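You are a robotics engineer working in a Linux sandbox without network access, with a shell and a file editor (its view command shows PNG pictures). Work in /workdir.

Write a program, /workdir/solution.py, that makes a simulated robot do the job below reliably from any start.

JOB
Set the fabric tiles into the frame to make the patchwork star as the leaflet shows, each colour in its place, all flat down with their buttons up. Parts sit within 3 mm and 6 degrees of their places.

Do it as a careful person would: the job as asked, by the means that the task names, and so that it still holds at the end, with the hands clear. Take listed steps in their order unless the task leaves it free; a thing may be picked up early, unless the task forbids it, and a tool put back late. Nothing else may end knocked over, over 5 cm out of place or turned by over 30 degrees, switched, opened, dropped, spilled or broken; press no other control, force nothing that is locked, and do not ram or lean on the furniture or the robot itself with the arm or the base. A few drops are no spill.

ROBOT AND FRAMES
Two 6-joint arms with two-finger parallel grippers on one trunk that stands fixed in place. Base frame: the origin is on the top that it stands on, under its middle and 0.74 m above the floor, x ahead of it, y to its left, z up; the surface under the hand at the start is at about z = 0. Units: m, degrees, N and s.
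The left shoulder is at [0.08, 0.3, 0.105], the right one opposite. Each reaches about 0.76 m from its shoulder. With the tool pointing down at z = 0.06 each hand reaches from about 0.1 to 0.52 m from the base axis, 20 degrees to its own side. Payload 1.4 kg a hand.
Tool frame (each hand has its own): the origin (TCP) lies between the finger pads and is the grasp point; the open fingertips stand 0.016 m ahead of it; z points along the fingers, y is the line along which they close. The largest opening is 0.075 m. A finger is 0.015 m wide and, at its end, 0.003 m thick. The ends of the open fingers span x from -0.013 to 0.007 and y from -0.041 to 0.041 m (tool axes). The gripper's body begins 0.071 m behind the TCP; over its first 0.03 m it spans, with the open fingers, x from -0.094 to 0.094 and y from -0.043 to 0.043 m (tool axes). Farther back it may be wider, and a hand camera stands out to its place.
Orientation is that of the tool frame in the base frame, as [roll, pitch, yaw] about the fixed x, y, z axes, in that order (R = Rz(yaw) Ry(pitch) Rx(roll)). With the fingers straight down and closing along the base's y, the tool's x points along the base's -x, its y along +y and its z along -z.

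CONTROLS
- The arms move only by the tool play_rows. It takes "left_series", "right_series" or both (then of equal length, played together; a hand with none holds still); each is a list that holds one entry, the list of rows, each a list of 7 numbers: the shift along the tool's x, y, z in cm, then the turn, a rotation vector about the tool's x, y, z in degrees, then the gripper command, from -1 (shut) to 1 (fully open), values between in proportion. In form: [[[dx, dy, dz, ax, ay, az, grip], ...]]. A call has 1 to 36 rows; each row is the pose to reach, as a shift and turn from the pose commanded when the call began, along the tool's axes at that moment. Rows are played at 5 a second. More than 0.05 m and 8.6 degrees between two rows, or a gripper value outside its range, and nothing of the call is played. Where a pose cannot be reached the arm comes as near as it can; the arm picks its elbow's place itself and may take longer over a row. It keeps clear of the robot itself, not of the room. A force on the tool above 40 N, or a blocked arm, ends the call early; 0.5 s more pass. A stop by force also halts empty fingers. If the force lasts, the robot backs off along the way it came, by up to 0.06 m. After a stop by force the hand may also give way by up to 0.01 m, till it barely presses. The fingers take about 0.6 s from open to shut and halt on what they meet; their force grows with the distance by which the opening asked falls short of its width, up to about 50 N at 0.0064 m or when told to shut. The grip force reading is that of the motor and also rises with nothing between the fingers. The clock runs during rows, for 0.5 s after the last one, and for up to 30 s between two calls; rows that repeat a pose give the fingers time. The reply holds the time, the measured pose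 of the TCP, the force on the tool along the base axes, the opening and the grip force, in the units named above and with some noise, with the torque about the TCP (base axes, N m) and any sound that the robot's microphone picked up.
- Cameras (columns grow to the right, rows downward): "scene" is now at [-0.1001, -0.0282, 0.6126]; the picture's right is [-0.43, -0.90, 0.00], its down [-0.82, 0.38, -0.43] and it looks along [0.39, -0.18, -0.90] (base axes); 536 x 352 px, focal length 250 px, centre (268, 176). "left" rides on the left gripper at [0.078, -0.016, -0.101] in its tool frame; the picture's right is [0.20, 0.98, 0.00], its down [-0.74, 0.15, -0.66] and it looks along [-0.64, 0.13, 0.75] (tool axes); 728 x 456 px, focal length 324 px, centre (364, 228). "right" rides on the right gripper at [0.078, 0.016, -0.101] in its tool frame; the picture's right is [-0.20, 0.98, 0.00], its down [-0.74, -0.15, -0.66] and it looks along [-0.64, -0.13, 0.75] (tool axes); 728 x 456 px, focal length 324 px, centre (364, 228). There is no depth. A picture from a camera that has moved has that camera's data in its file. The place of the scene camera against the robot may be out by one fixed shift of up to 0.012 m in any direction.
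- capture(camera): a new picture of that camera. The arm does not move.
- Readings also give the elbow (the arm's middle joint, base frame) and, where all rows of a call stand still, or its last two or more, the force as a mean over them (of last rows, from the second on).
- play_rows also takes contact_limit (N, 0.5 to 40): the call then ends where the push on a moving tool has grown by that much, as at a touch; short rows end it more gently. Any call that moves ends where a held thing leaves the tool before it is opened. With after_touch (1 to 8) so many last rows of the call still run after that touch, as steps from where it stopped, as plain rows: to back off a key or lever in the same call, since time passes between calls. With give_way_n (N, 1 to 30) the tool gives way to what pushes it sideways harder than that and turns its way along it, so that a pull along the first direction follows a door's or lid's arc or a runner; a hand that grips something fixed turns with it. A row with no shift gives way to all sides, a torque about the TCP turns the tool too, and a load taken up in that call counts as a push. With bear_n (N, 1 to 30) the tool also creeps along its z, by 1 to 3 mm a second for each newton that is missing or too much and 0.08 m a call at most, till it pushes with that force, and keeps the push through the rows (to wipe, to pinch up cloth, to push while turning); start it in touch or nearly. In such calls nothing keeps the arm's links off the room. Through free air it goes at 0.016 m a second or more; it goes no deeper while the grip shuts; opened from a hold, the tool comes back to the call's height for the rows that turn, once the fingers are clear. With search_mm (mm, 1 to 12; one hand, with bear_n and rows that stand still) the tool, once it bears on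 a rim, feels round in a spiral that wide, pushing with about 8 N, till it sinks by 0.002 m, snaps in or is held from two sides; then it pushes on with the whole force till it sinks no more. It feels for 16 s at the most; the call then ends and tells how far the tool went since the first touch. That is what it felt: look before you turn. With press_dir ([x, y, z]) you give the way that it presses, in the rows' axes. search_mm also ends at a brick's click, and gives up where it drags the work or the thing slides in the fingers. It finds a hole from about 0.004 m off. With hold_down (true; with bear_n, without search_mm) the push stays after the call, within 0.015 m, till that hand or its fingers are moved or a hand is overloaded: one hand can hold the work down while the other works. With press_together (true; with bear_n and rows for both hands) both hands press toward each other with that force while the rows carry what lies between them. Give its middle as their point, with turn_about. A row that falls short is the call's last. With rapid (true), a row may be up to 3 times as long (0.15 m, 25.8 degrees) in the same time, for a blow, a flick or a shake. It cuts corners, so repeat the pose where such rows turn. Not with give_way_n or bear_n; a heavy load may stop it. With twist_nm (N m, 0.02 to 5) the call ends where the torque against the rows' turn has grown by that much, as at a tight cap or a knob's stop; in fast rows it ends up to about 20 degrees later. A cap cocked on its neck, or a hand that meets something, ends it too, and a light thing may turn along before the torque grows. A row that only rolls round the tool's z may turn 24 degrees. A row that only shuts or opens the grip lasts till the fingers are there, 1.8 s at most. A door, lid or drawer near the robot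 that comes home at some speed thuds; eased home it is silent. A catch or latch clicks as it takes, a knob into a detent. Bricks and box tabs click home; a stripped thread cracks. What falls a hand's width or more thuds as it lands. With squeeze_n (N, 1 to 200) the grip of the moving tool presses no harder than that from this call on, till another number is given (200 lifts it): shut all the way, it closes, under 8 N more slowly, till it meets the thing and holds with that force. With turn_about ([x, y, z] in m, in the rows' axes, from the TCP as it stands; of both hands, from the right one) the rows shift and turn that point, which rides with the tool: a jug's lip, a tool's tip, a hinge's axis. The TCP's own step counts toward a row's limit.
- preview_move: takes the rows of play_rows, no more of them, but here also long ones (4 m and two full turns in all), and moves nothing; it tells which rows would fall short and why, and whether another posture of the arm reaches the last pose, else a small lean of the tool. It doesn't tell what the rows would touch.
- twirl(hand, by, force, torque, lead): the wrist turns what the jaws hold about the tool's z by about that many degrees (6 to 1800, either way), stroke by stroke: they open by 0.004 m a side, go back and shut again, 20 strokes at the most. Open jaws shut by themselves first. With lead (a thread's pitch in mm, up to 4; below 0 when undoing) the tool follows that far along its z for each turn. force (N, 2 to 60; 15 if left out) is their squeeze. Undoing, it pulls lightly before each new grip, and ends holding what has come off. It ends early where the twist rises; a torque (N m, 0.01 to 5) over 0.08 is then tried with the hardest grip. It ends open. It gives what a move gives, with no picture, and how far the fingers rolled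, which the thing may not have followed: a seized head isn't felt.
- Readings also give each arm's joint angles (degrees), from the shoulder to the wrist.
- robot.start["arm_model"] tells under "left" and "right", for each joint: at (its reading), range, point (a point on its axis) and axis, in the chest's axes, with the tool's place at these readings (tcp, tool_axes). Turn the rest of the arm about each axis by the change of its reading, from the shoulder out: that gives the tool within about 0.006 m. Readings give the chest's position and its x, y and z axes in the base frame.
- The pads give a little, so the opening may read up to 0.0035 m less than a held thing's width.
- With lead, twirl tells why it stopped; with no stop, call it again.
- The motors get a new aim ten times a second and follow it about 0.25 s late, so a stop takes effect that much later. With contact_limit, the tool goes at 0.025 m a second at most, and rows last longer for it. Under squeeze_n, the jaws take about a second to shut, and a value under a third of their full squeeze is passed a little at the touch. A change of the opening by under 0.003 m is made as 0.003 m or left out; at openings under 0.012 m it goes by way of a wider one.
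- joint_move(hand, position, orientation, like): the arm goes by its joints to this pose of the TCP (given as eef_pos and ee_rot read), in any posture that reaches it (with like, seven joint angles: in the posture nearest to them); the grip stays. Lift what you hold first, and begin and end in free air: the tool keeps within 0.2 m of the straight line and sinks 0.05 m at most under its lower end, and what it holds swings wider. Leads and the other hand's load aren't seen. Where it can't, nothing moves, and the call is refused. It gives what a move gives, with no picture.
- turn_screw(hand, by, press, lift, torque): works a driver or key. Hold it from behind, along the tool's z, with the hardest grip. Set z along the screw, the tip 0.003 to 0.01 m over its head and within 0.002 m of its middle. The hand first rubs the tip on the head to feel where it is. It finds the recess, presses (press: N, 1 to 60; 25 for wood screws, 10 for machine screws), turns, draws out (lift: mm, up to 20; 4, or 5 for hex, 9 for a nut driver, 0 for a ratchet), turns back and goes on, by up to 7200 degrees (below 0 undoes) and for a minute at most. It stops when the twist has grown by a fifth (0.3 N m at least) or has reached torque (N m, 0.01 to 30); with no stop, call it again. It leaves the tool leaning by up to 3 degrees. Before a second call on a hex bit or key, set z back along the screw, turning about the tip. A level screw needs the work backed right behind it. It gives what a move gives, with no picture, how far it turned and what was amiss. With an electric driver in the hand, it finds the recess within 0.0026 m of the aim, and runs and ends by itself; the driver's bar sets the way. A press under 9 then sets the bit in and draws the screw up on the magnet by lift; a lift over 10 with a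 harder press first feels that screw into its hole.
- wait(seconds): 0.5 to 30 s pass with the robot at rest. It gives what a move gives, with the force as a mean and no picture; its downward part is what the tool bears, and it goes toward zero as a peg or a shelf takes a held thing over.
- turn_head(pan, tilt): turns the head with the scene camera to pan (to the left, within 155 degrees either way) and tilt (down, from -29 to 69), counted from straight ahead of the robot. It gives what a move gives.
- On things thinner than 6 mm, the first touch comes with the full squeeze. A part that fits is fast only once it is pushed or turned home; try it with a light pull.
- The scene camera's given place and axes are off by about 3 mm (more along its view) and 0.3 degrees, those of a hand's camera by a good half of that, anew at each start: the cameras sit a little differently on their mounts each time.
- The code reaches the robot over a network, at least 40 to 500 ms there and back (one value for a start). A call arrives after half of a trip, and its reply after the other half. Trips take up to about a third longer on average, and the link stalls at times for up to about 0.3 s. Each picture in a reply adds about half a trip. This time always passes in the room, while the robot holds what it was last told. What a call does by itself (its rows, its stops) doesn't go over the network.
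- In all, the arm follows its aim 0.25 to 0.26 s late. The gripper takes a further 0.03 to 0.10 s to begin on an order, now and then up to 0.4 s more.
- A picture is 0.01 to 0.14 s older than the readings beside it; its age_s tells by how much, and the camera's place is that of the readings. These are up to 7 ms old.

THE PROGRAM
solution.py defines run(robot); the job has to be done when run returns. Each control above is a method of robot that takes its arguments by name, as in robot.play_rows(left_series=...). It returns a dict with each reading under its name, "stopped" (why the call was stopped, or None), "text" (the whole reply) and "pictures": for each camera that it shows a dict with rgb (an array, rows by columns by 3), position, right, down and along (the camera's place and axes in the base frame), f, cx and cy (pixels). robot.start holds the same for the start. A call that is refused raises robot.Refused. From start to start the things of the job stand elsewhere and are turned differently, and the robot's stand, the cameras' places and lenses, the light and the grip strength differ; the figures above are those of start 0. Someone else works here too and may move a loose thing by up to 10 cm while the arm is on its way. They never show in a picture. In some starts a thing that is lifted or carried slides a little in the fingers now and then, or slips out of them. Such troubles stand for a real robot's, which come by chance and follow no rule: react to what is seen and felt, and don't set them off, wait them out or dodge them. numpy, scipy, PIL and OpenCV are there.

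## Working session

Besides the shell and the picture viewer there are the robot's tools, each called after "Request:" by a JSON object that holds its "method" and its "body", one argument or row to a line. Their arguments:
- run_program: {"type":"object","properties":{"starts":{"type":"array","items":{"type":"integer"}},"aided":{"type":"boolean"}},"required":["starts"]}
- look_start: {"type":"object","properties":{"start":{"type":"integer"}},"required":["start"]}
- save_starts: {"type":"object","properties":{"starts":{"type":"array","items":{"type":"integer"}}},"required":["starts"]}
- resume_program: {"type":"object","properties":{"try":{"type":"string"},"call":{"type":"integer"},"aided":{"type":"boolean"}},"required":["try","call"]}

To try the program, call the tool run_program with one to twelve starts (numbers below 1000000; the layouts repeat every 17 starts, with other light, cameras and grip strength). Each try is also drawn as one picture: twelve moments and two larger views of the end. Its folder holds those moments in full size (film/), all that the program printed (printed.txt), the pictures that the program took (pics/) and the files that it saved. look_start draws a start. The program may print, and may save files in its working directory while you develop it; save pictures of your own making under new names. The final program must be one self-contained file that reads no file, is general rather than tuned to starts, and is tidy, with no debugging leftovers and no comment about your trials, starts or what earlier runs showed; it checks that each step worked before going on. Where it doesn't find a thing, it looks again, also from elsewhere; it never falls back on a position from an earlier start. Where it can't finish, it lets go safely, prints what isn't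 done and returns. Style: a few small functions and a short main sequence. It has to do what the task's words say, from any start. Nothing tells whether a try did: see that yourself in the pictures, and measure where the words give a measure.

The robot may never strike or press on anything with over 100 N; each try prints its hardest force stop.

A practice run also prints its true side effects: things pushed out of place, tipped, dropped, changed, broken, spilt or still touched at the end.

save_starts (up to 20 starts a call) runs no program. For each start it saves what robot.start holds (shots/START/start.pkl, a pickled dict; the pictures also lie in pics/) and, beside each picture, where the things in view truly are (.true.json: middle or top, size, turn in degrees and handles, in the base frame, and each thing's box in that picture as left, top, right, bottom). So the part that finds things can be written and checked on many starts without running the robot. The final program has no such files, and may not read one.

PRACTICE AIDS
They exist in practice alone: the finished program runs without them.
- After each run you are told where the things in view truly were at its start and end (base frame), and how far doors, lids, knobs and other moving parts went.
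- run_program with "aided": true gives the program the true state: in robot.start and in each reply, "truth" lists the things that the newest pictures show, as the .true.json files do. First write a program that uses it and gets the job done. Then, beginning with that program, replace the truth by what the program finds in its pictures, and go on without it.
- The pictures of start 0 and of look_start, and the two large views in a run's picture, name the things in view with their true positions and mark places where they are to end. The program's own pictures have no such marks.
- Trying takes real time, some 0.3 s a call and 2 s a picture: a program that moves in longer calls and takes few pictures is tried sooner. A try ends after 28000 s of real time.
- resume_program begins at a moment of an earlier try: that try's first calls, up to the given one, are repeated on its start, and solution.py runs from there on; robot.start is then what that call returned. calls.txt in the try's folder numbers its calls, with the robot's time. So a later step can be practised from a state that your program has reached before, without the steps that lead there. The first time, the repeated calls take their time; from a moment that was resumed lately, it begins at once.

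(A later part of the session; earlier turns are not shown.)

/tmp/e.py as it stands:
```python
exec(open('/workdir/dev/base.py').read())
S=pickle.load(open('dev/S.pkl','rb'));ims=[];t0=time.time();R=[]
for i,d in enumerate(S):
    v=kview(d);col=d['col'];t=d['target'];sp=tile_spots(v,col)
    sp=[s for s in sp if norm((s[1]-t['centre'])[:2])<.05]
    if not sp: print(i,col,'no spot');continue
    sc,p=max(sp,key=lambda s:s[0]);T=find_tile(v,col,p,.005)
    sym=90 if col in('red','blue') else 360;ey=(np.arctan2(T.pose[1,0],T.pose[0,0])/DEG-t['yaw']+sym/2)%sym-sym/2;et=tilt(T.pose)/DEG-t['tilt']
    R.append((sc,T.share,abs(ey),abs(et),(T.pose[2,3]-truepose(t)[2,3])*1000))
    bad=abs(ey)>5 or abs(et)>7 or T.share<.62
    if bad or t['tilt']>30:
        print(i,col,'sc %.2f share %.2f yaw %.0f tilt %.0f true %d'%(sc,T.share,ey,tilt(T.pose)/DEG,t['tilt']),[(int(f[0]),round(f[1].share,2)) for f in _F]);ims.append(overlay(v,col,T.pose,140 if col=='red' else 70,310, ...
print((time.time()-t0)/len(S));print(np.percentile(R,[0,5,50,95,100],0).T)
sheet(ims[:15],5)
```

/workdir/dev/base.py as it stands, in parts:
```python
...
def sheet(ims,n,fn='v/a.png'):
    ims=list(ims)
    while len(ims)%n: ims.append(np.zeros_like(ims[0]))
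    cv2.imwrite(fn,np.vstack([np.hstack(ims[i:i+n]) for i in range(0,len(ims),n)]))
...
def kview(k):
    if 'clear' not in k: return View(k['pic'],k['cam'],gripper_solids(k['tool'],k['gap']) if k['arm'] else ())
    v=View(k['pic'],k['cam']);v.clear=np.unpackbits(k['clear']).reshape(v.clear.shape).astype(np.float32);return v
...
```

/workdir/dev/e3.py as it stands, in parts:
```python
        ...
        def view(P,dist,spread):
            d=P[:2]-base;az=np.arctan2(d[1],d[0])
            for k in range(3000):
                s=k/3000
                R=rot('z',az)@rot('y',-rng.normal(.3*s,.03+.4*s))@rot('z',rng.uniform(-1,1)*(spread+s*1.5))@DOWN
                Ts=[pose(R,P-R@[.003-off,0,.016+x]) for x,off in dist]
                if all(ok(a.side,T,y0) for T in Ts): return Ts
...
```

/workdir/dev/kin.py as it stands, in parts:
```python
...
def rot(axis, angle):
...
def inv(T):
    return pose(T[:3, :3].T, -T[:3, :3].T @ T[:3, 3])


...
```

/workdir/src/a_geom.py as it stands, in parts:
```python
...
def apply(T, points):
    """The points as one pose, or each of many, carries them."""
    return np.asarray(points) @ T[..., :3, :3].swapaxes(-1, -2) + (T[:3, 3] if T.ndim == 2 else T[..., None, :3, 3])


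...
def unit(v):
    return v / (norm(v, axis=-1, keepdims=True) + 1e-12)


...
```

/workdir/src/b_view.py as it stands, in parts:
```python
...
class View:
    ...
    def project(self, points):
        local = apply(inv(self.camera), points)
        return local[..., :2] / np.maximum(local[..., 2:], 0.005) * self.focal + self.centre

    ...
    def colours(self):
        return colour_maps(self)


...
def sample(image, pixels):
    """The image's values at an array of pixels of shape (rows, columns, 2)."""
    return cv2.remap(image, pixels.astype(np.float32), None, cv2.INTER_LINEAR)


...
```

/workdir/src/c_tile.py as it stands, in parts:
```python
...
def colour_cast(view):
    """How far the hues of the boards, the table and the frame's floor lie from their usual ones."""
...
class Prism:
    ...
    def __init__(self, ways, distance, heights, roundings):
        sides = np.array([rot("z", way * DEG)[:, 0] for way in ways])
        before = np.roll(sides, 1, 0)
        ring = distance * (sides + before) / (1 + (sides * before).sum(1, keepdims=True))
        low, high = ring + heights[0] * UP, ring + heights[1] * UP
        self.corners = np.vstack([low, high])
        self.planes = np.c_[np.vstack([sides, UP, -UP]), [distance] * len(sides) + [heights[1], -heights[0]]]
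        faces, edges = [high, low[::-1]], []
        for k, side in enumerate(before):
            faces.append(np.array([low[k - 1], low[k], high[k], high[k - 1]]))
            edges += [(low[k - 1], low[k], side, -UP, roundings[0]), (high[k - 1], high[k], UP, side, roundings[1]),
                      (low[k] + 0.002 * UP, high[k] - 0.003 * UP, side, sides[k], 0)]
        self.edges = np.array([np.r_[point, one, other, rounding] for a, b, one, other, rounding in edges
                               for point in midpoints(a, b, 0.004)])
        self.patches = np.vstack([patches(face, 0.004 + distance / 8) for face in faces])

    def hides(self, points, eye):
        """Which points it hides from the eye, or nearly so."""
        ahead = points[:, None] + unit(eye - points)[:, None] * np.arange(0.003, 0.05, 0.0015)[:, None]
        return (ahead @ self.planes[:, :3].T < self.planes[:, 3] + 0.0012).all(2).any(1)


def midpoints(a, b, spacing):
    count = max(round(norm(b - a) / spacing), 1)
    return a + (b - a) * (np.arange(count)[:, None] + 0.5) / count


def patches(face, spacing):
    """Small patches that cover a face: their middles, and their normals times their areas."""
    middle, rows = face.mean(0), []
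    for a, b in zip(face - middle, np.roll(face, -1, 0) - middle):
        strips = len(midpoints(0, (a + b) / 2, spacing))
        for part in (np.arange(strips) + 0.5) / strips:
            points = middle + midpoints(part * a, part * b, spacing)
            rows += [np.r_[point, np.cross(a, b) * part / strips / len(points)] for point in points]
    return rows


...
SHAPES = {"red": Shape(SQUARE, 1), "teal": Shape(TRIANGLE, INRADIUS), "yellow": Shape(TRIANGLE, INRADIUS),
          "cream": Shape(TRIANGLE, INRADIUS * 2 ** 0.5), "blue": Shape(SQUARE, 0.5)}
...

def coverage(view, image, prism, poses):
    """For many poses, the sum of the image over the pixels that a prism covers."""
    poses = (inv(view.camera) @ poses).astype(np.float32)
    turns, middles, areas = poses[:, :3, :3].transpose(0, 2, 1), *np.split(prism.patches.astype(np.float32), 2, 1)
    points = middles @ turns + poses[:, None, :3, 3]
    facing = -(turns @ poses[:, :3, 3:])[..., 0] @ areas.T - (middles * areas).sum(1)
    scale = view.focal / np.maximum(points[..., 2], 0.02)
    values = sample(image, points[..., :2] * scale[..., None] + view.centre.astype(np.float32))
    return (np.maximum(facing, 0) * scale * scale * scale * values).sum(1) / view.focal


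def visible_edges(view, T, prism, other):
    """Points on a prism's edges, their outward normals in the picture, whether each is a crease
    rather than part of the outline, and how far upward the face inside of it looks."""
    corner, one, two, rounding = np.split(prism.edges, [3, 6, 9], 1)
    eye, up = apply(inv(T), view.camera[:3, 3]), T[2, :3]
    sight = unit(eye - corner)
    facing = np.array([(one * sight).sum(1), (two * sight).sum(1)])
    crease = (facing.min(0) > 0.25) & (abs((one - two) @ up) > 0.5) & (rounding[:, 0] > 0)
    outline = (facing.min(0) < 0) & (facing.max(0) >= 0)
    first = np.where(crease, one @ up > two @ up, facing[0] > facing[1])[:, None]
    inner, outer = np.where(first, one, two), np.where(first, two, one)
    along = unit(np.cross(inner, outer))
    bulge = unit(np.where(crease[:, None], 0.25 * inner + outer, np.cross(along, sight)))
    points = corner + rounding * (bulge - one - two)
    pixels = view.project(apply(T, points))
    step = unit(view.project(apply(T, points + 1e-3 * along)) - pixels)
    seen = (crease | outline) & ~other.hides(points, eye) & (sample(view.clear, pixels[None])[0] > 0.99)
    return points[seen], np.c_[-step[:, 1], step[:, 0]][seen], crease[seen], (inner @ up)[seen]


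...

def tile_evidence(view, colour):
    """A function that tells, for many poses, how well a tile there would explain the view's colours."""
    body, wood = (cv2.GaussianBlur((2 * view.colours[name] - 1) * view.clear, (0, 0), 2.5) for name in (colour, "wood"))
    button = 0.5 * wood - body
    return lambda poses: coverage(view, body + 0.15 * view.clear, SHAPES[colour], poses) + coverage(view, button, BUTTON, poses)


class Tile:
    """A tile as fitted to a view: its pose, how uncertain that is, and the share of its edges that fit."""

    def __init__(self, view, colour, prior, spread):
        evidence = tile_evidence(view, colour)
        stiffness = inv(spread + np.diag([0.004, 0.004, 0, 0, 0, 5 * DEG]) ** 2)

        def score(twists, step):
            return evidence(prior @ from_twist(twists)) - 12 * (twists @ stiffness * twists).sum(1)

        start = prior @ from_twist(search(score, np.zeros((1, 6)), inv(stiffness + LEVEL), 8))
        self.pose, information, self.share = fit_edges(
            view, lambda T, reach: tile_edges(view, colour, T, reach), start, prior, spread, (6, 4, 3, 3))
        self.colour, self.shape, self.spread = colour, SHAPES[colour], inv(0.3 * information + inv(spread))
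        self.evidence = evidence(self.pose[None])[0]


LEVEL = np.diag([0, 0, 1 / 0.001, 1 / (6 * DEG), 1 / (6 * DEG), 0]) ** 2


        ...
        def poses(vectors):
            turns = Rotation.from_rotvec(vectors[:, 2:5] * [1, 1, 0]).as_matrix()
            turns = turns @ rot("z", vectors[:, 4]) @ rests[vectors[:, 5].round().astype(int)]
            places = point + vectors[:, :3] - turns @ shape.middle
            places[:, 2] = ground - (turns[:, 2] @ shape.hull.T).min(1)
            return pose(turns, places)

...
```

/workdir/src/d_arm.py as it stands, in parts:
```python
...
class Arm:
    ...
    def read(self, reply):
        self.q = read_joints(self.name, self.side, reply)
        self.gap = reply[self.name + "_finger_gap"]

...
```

View /workdir/v/a.png

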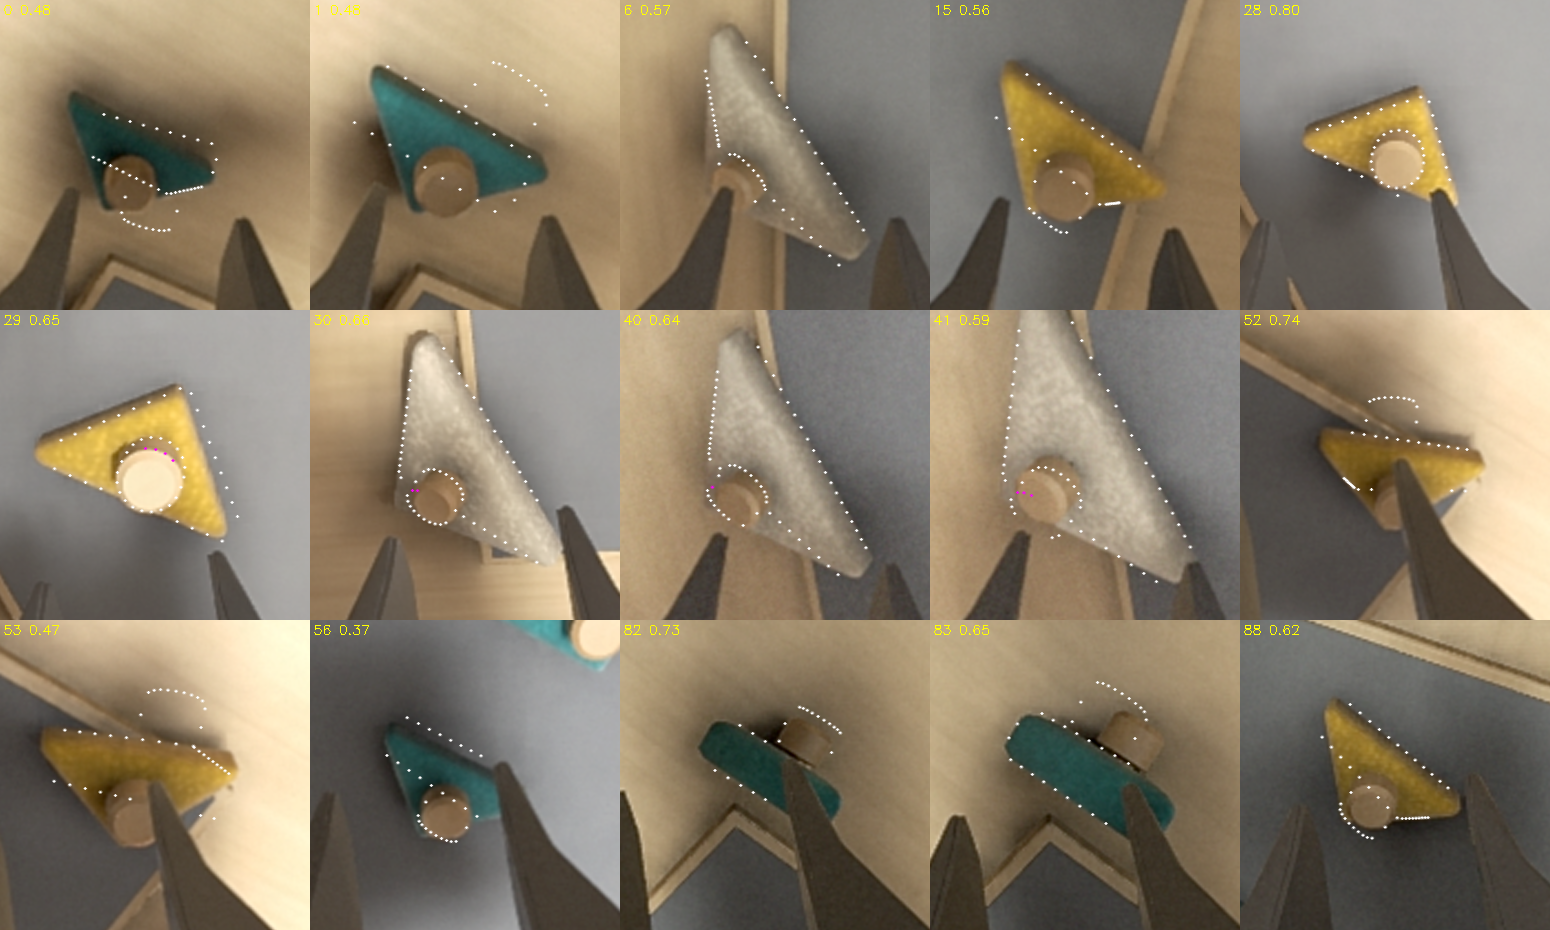

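```bash
cd /workdir && python3 - <<'E'
s=open('/workdir/src/c_tile.py').read()
a=s.index('def coverage(');b=s.index('def visible_edges(')
s=s[:a]+s[b:]
s=s.replace('''    seen = (crease | outline) & ~other.hides(points, eye) & (sample(view.clear, pixels[None])[0] > 0.99)
''','''    seen = (crease | outline) & (abs((along * sight).sum(1)) < 0.85) & ~other.hides(points, eye)
    seen &= sample(view.clear, pixels[None])[0] > 0.99
''')
a=s.index('def tile_evidence(');b=s.index('class Tile:')
s=s[:a]+'''def tile_evidence(view, colour):
    """A function that tells, for many poses, how many square mm of the view a tile there would explain."""
    own, other, odd = (cv2.GaussianBlur(image * view.clear, (0, 0), 2.5) for image in
                       (view.colours[colour], 1 - view.colours[colour], 1 - view.colours["wood"]))
    middles, areas = np.split(SHAPES[colour].patches.astype(np.float32), 2, 1)
    middles = np.vstack([middles, np.float32([0, 0, 0.019])])
    ring = rot("z", np.arange(8) * np.pi / 4)[:, 0, :2] * 0.005

    def evidence(poses):
        local = (inv(view.camera) @ poses).astype(np.float32)
        points, normals = apply(local, middles), areas @ local[:, :3, :3].swapaxes(1, 2)
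        scale = view.focal / np.maximum(points[..., 2:], 0.02)
        pixels = points[..., :2] * scale + view.centre.astype(np.float32)
        body, button = pixels[:, :-1], pixels[:, -1:]
        in_front = np.clip(1 - 3 * (unit(points[:, -1]) * local[:, :3, 2]).sum(1), 0, 1)
        hidden = in_front[:, None] * np.clip(2.5 - norm((body - button) / scale[:, -1:], axis=2) / 0.004, 0, 1)
        sizes = np.maximum(-np.einsum("npi,npi->np", points[:, :-1], normals), 0) * scale[:, :-1, 0] ** 3 / view.focal
        lit = np.clip(poses[:, 2, :3] @ unit(areas).T, 0.25, 1)
        total = (sizes * (1 - hidden) * (sample(own, body) - lit * sample(other, body))).sum(1)
        amiss = sample(own + 0.5 * odd, button + ring * scale[:, -1:]).mean(1)
        return total - in_front * amiss * np.pi * (0.008 * scale[:, -1, 0]) ** 2

    return evidence


'''.replace("square mm of the view","pixels")+s[b:]
s=s.replace("amiss = sample(own + 0.5 * odd,","amiss = sample(odd,").replace('''1 - view.colours[colour], 1 - view.colours["wood"]))''','''1 - view.colours[colour], view.colours[colour] + (1 - view.colours["wood"]) / 2))''')
open('/workdir/src/c_tile.py','w').write(s)
E
python3 /tmp/e.py
```

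```text
0 teal sc 0.44 share 0.54 yaw 146 tilt 113 true 0 [(522, 0.49), (948, 0.54), (344, 0.52)]
1 teal sc 0.48 share 0.55 yaw 143 tilt 109 true 0 [(1392, 0.63), (1889, 0.55), (931, 0.42)]
6 cream sc 0.53 share 0.64 yaw -21 tilt 53 true 23 [(2857, 0.64), (2647, 0.65), (2131, 0.54)]
7 cream sc 0.55 share 0.69 yaw 110 tilt 104 true 23 [(4758, 0.64), (4832, 0.69), (4132, 0.72)]
17 yellow no spot
30 cream sc 0.55 share 0.56 yaw -17 tilt 48 true 19 [(3167, 0.56), (2745, 0.58), (2507, 0.49)]
31 cream sc 0.57 share 0.77 yaw 130 tilt 47 true 19 [(4626, 0.77), (4327, 0.78), (3321, 0.58)]
35 yellow sc 0.46 share 0.56 yaw -81 tilt 61 true 0 [(1804, 0.56), (1695, 0.45), (1454, 0.57)]
40 cream sc 0.56 share 0.69 yaw -16 tilt 41 true 18 [(3772, 0.69), (2983, 0.49), (3042, 0.44)]
41 cream sc 0.57 share 0.59 yaw -8 tilt 27 true 18 [(5360, 0.59), (5092, 0.62), (4572, 0.69)]
52 yellow sc 0.46 share 0.61 yaw -5 tilt 24 true 0 [(1024, 0.61), (845, 0.4), (941, 0.6)]
53 yellow sc 0.55 share 0.65 yaw -32 tilt 55 true 0 [(1959, 0.65), (1350, 0.54), (1349, 0.55)]
54 teal sc 0.51 share 0.55 yaw -2 tilt 1 true 0 [(1226, 0.55), (964, 0.56), (689, 0.56)]
56 teal sc 0.53 share 0.55 yaw 165 tilt 59 true 0 [(794, 0.55), (757, 0.44), (662, 0.3)]
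57 teal sc 0.52 share 0.64 yaw 151 tilt 73 true 0 [(1636, 0.64), (1321, 0.46), (1154, 0.5)]
79 cream sc 0.57 share 0.86 yaw 89 tilt 107 true 0 [(5758, 0.7), (6136, 0.86), (4889, 1.0)]
82 teal sc 0.47 share 0.70 yaw 144 tilt 72 true 109 [(788, 0.7), (754, 0.61), (624, 0.89)]
83 teal sc 0.51 share 0.85 yaw 6 tilt 109 true 109 [(1317, 0.33), (1718, 0.85), (1384, 0.5)]
89 yellow sc 0.51 share 0.48 yaw 156 tilt 68 true 0 [(955, 0.0), (1579, 0.48), (1068, 0.52)]
93 cream no spot
94 teal sc 0.55 share 0.60 yaw 156 tilt 62 true 0 [(1241, 0.75), (1256, 0.6), (855, 0.58)]
96 teal sc 0.45 share 0.54 yaw -85 tilt 61 true 0 [(1112, 0.54), (1041, 0.64), (798, 0.35)]
98 yellow sc 0.43 share 0.58 yaw 93 tilt 114 true 0 [(856, 0.75), (876, 0.58), (369, 0.43)]
99 yellow sc 0.42 share 0.82 yaw -90 tilt 59 true 0 [(1457, 0.82), (1179, 0.44), (1403, 0.64)]
110 teal sc 0.56 share 0.55 yaw 112 tilt 84 true 36 [(1134, 0.74), (1255, 0.55), (831, 0.48)]
111 teal sc 0.57 share 0.65 yaw 113 tilt 85 true 36 [(1947, 0.83), (2248, 0.65), (1458, 0.5)]
116 yellow sc 0.58 share 0.62 yaw 26 tilt 117 true 0 [(1410, 0.73), (1428, 0.62), (1242, 0.55)]
117 yellow sc 0.55 share 0.38 yaw -146 tilt 39 true 0 [(1840, 0.38), (1766, 0.55), (1797, 0.62)]
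132 yellow sc 0.55 share 0.53 yaw 61 tilt 117 true 0 [(1271, 0.41), (1395, 0.53), (1349, 0.69)]
133 yellow sc 0.54 share 0.28 yaw -98 tilt 55 true 0 [(2070, 0.28), (2027, 0.46), (1704, 0.26)]
142 yellow sc 0.50 share 0.62 yaw -0 tilt 2 true 0 [(941, 0.62), (921, 0.66), (682, 0.52)]
150 yellow sc 0.52 share 0.60 yaw -36 tilt 67 true 26 [(1493, 0.47), (1556, 0.6), (1090, 0.34)]
151 yellow sc 0.52 share 0.28 yaw -40 tilt 71 true 26 [(1896, 0.4), (1947, 0.28), (1895, 0.34)]
152 yellow sc 0.54 share 0.60 yaw 3 tilt 110 true 0 [(1160, 0.53), (1336, 0.6), (1094, 0.6)]
164 yellow sc 0.50 share 0.55 yaw 8 tilt 114 true 0 [(702, 0.62), (1148, 0.55), (421, 0.38)]
168 yellow sc 0.42 share 0.50 yaw -7 tilt 36 true 19 [(760, 0.5), (612, 0.69), (580, 0.41)]
169 yellow sc 0.39 share 0.59 yaw -2 tilt 16 true 19 [(1399, 0.59), (1071, 0.6), (562, 0.36)]
180 teal sc 0.50 share 0.38 yaw -132 tilt 42 true 0 [(842, 0.38), (664, 0.57), (681, 0.28)]
181 teal sc 0.52 share 0.55 yaw 22 tilt 56 true 0 [(1313, 0.55), (820, 0.36), (820, 0.43)]
188 yellow sc 0.59 share 0.67 yaw -109 tilt 140 true 90 [(1257, 0.46), (1233, 0.58), (1397, 0.67)]
189 yellow sc 0.62 share 0.52 yaw -117 tilt 137 true 90 [(1935, 0.4), (2018, 0.5), (2061, 0.52)]
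191 cream sc 0.53 share 0.67 yaw 6 tilt 12 true 0 [(2961, 0.67), (2822, 0.47), (2212, 0.29)]
198 yellow sc 0.56 share 0.70 yaw 2 tilt 109 true 0 [(1216, 0.49), (1608, 0.7), (1318, 0.65)]
199 yellow sc 0.55 share 0.73 yaw -5 tilt 107 true 0 [(2136, 0.52), (2177, 0.73), (1377, 0.58)]
0.2259475529193878
[[  0.38   0.43   0.52   0.6    0.65]
 [  0.28   0.54   0.84   0.97   1.  ]
 [  0.01   0.13   1.28 118.93 164.96]
 [  0.07   0.73   2.34  85.07 117.24]
 [-10.12  -6.19  -2.21  27.54  48.13]]
```

View /workdir/v/a.png

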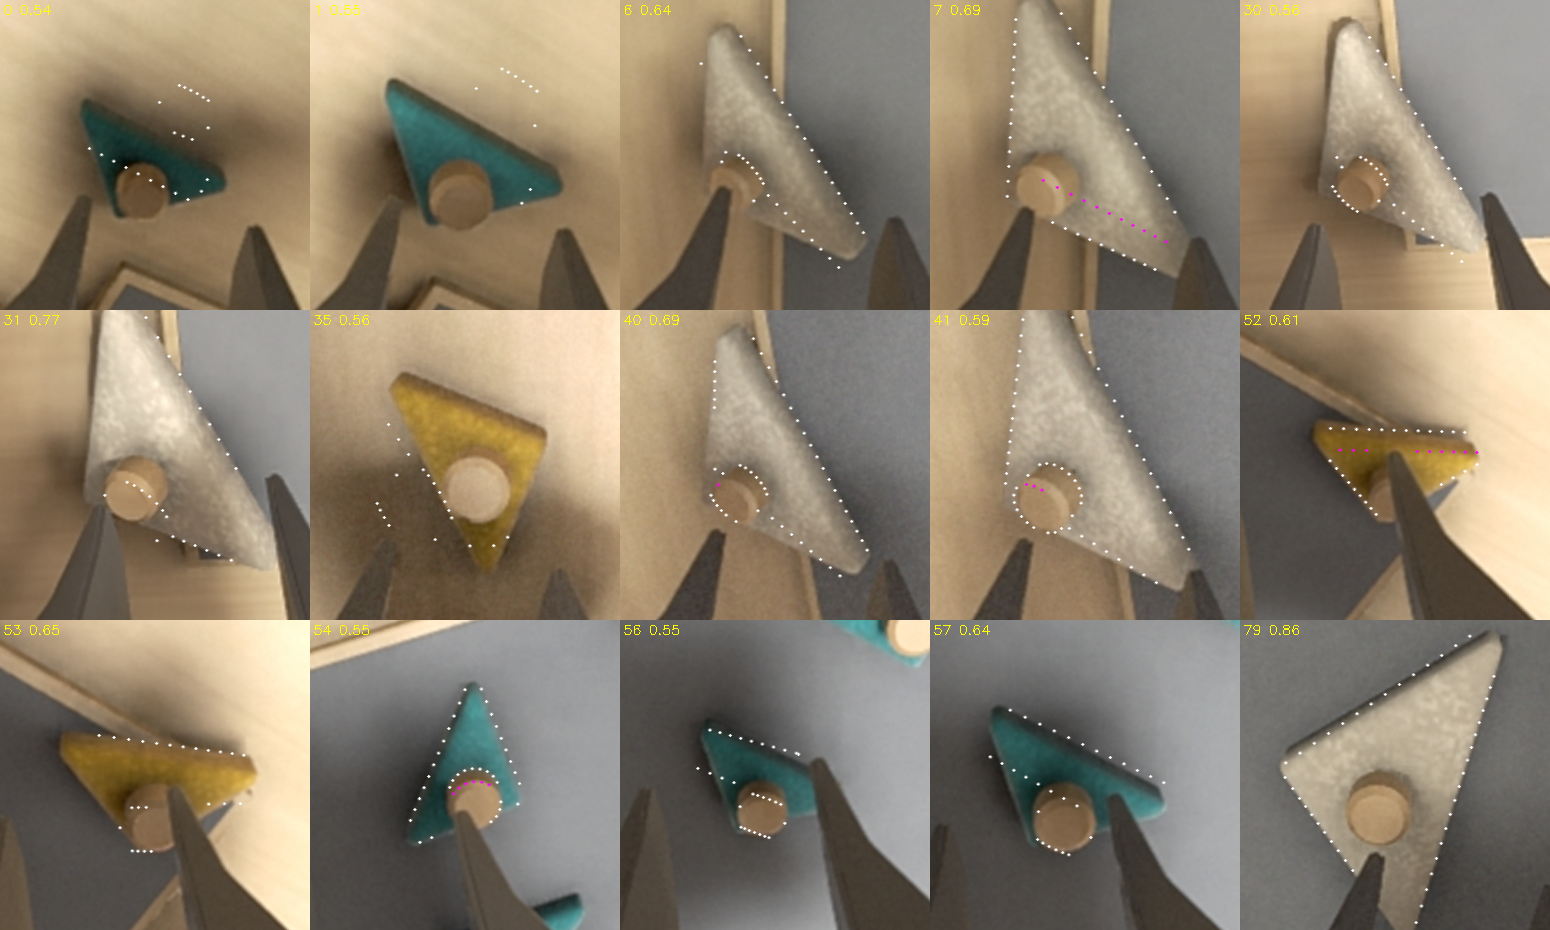

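```bash
cd /workdir && cat > /tmp/f.py <<'E'
exec(open('/workdir/dev/base.py').read())
S=pickle.load(open('dev/S.pkl','rb'));R={r['i']:r for r in pickle.load(open('/tmp/R.pkl','rb'))};ims=[]
for i in (0,35,41,57,79,89,99,117,133,164,181,199):
    d=S[i];v=kview(d);col=d['col'];m=v.colours
    if i in R: print(i,col,int(tile_evidence(v,col)(R[i]['T'][None])[0]),colour_cast(v))
    c=v.project(np.array(d['target']['centre']));M=np.array([[1.6,0,(80-c[0])*1.6],[0,1.6,(80-c[1])*1.6]])
    for im in (d['pic']['rgb'][...,::-1],(np.dstack([m['board'],m['wood'],m[col]])*v.clear[...,None]*255).astype(np.uint8)): ims.append(cv2.warpAffine(im,M,(256,256)))
sheet(ims,6)
E
python3 /tmp/f.py
```

```text
0 teal 549 [-0.03  0.03]
35 yellow 1375 [-0.07 -0.01]
57 teal 1034 [-0.07 -0.01]
79 cream 4071 [-0.03  0.  ]
89 yellow 1007 [-0.07  0.03]
99 yellow 1105 [-0.08  0.02]
117 yellow 1352 [-0.07  0.02]
133 yellow 1632 [-0.06  0.03]
164 yellow 682 [ 0.06 -0.01]
181 teal 1320 [-0.04  0.03]
199 yellow 1553 [-0.04  0.03]
```

View /workdir/v/a.png

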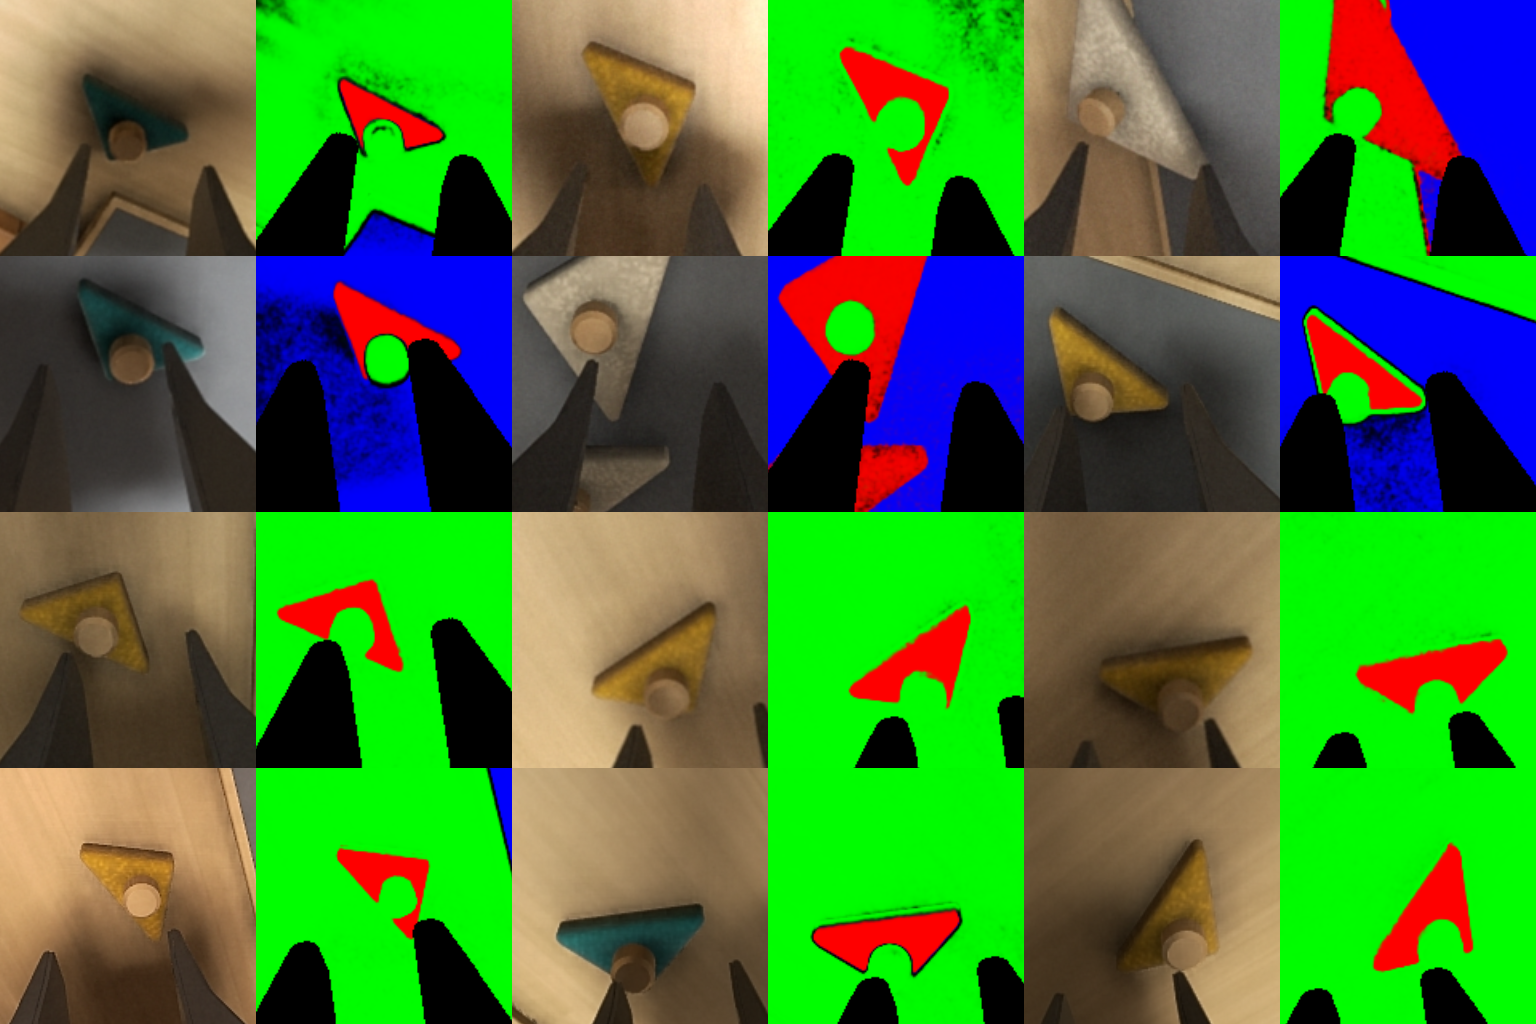

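```bash
cd /workdir && python3 - <<'E'
s=open('/workdir/src/c_tile.py').read()
a=s.index('        strips = len(midpoints(0');b=s.index('    return rows\n')
s=s[:a]+'''        count = int(norm(np.cross(a, b)) / 2 / spacing ** 2) + 2
        k = np.arange(count)[:, None] + 0.5
        points = middle + np.sqrt(k / count) * (a + (b - a) * (0.618 * k % 1))
        rows += [np.r_[point, np.cross(a, b) / 2 / count] for point in points]
'''+s[b:]
s=s.replace("patches(face, 0.004 + distance / 8)","patches(face, 0.002 + distance / 9)")
open('/workdir/src/c_tile.py','w').write(s)
E
python3 /tmp/e.py
```

```text
0 teal sc 0.44 share 0.34 yaw -14 tilt 32 true 0 [(530, 0.34), (415, 0.44), (515, 0.67)]
1 teal sc 0.48 share 0.30 yaw 7 tilt 111 true 0 [(1032, 0.46), (1105, 0.3), (992, 0.59)]
6 cream sc 0.53 share 0.58 yaw 18 tilt 40 true 23 [(2496, 0.58), (2446, 0.62), (2059, 0.63)]
16 teal sc 0.49 share 0.70 yaw 178 tilt 109 true 0 [(711, 0.56), (770, 0.7), (390, 0.43)]
17 yellow no spot
40 cream sc 0.56 share 0.64 yaw -15 tilt 36 true 18 [(3330, 0.64), (2831, 0.52), (2720, 0.49)]
52 yellow sc 0.46 share 0.52 yaw 133 tilt 15 true 0 [(852, 0.52), (775, 0.62), (810, 0.6)]
54 teal sc 0.51 share 0.55 yaw 2 tilt 8 true 0 [(1008, 0.55), (913, 0.62), (651, 0.49)]
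62 yellow sc 0.49 share 0.78 yaw 134 tilt 4 true 0 [(547, 0.78)]
65 cream sc 0.55 share 0.86 yaw 16 tilt 95 true 22 [(4773, 0.73), (4899, 0.86), (3428, 0.58)]
74 yellow sc 0.53 share 0.77 yaw -22 tilt 109 true 0 [(817, 0.51), (891, 0.77), (534, 0.46)]
79 cream sc 0.57 share 0.86 yaw 89 tilt 107 true 0 [(5548, 0.71), (5785, 0.86), (4487, 0.77)]
82 teal sc 0.47 share 0.61 yaw 171 tilt 67 true 109 [(464, 0.5), (561, 0.61), (555, 0.76)]
83 teal sc 0.51 share 0.78 yaw 151 tilt 116 true 109 [(893, 0.4), (1183, 0.83), (1185, 0.78)]
93 cream no spot
96 teal sc 0.45 share 0.50 yaw 110 tilt 75 true 0 [(871, 0.46), (913, 0.5), (612, 0.3)]
97 teal sc 0.44 share 0.64 yaw 100 tilt 71 true 0 [(806, 0.52), (1438, 0.64), (1125, 0.3)]
99 yellow sc 0.42 share 0.59 yaw 71 tilt 103 true 0 [(1199, 0.68), (1253, 0.59), (956, 0.42)]
101 yellow sc 0.38 share 0.63 yaw -97 tilt 59 true 0 [(1493, 0.63), (1421, 0.56), (1393, 0.59)]
110 teal sc 0.56 share 0.75 yaw 4 tilt 34 true 36 [(1054, 0.75), (888, 0.29), (848, 0.42)]
111 teal sc 0.57 share 0.95 yaw 3 tilt 35 true 36 [(1878, 0.95), (1666, 0.6), (1084, 0.34)]
116 yellow sc 0.58 share 0.73 yaw 138 tilt 104 true 0 [(1070, 0.46), (1166, 0.73), (964, 0.58)]
117 yellow sc 0.55 share 0.45 yaw 3 tilt 12 true 0 [(1535, 0.45), (1458, 0.67), (1166, 0.38)]
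142 yellow sc 0.50 share 0.69 yaw -24 tilt 108 true 0 [(740, 0.6), (821, 0.69), (547, 0.53)]
152 yellow sc 0.54 share 0.75 yaw 4 tilt 9 true 0 [(1278, 0.75)]
161 teal sc 0.45 share 0.68 yaw 120 tilt 58 true 0 [(1625, 0.68), (1590, 0.62), (644, 0.45)]
164 yellow sc 0.50 share 0.70 yaw 49 tilt 102 true 0 [(843, 0.56), (898, 0.7), (471, 0.86)]
168 yellow sc 0.42 share 0.56 yaw 51 tilt 105 true 19 [(764, 0.73), (954, 0.56), (584, 0.43)]
169 yellow sc 0.39 share 0.59 yaw 45 tilt 103 true 19 [(981, 0.55), (1349, 0.59), (747, 0.61)]
180 teal sc 0.50 share 0.44 yaw 18 tilt 26 true 0 [(790, 0.44), (736, 0.39), (590, 0.51)]
188 yellow sc 0.59 share 0.63 yaw 125 tilt 82 true 90 [(1132, 0.37), (1184, 0.63), (1129, 0.55)]
189 yellow sc 0.62 share 0.62 yaw -105 tilt 148 true 90 [(1717, 0.33), (1844, 0.51), (1871, 0.62)]
191 cream sc 0.53 share 0.60 yaw 4 tilt 10 true 0 [(2594, 0.6), (2552, 0.54), (2349, 0.55)]
198 yellow sc 0.56 share 0.55 yaw 3 tilt 19 true 0 [(1258, 0.55), (1180, 0.7), (880, 0.52)]
0.3194847393035889
[[  0.38   0.43   0.52   0.6    0.65]
 [  0.3    0.58   0.84   0.97   1.  ]
 [  0.01   0.1    1.16 100.98 177.58]
 [  0.05   0.59   2.28  76.29 110.82]
 [ -8.94  -6.3   -2.39  23.81  42.23]]
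```

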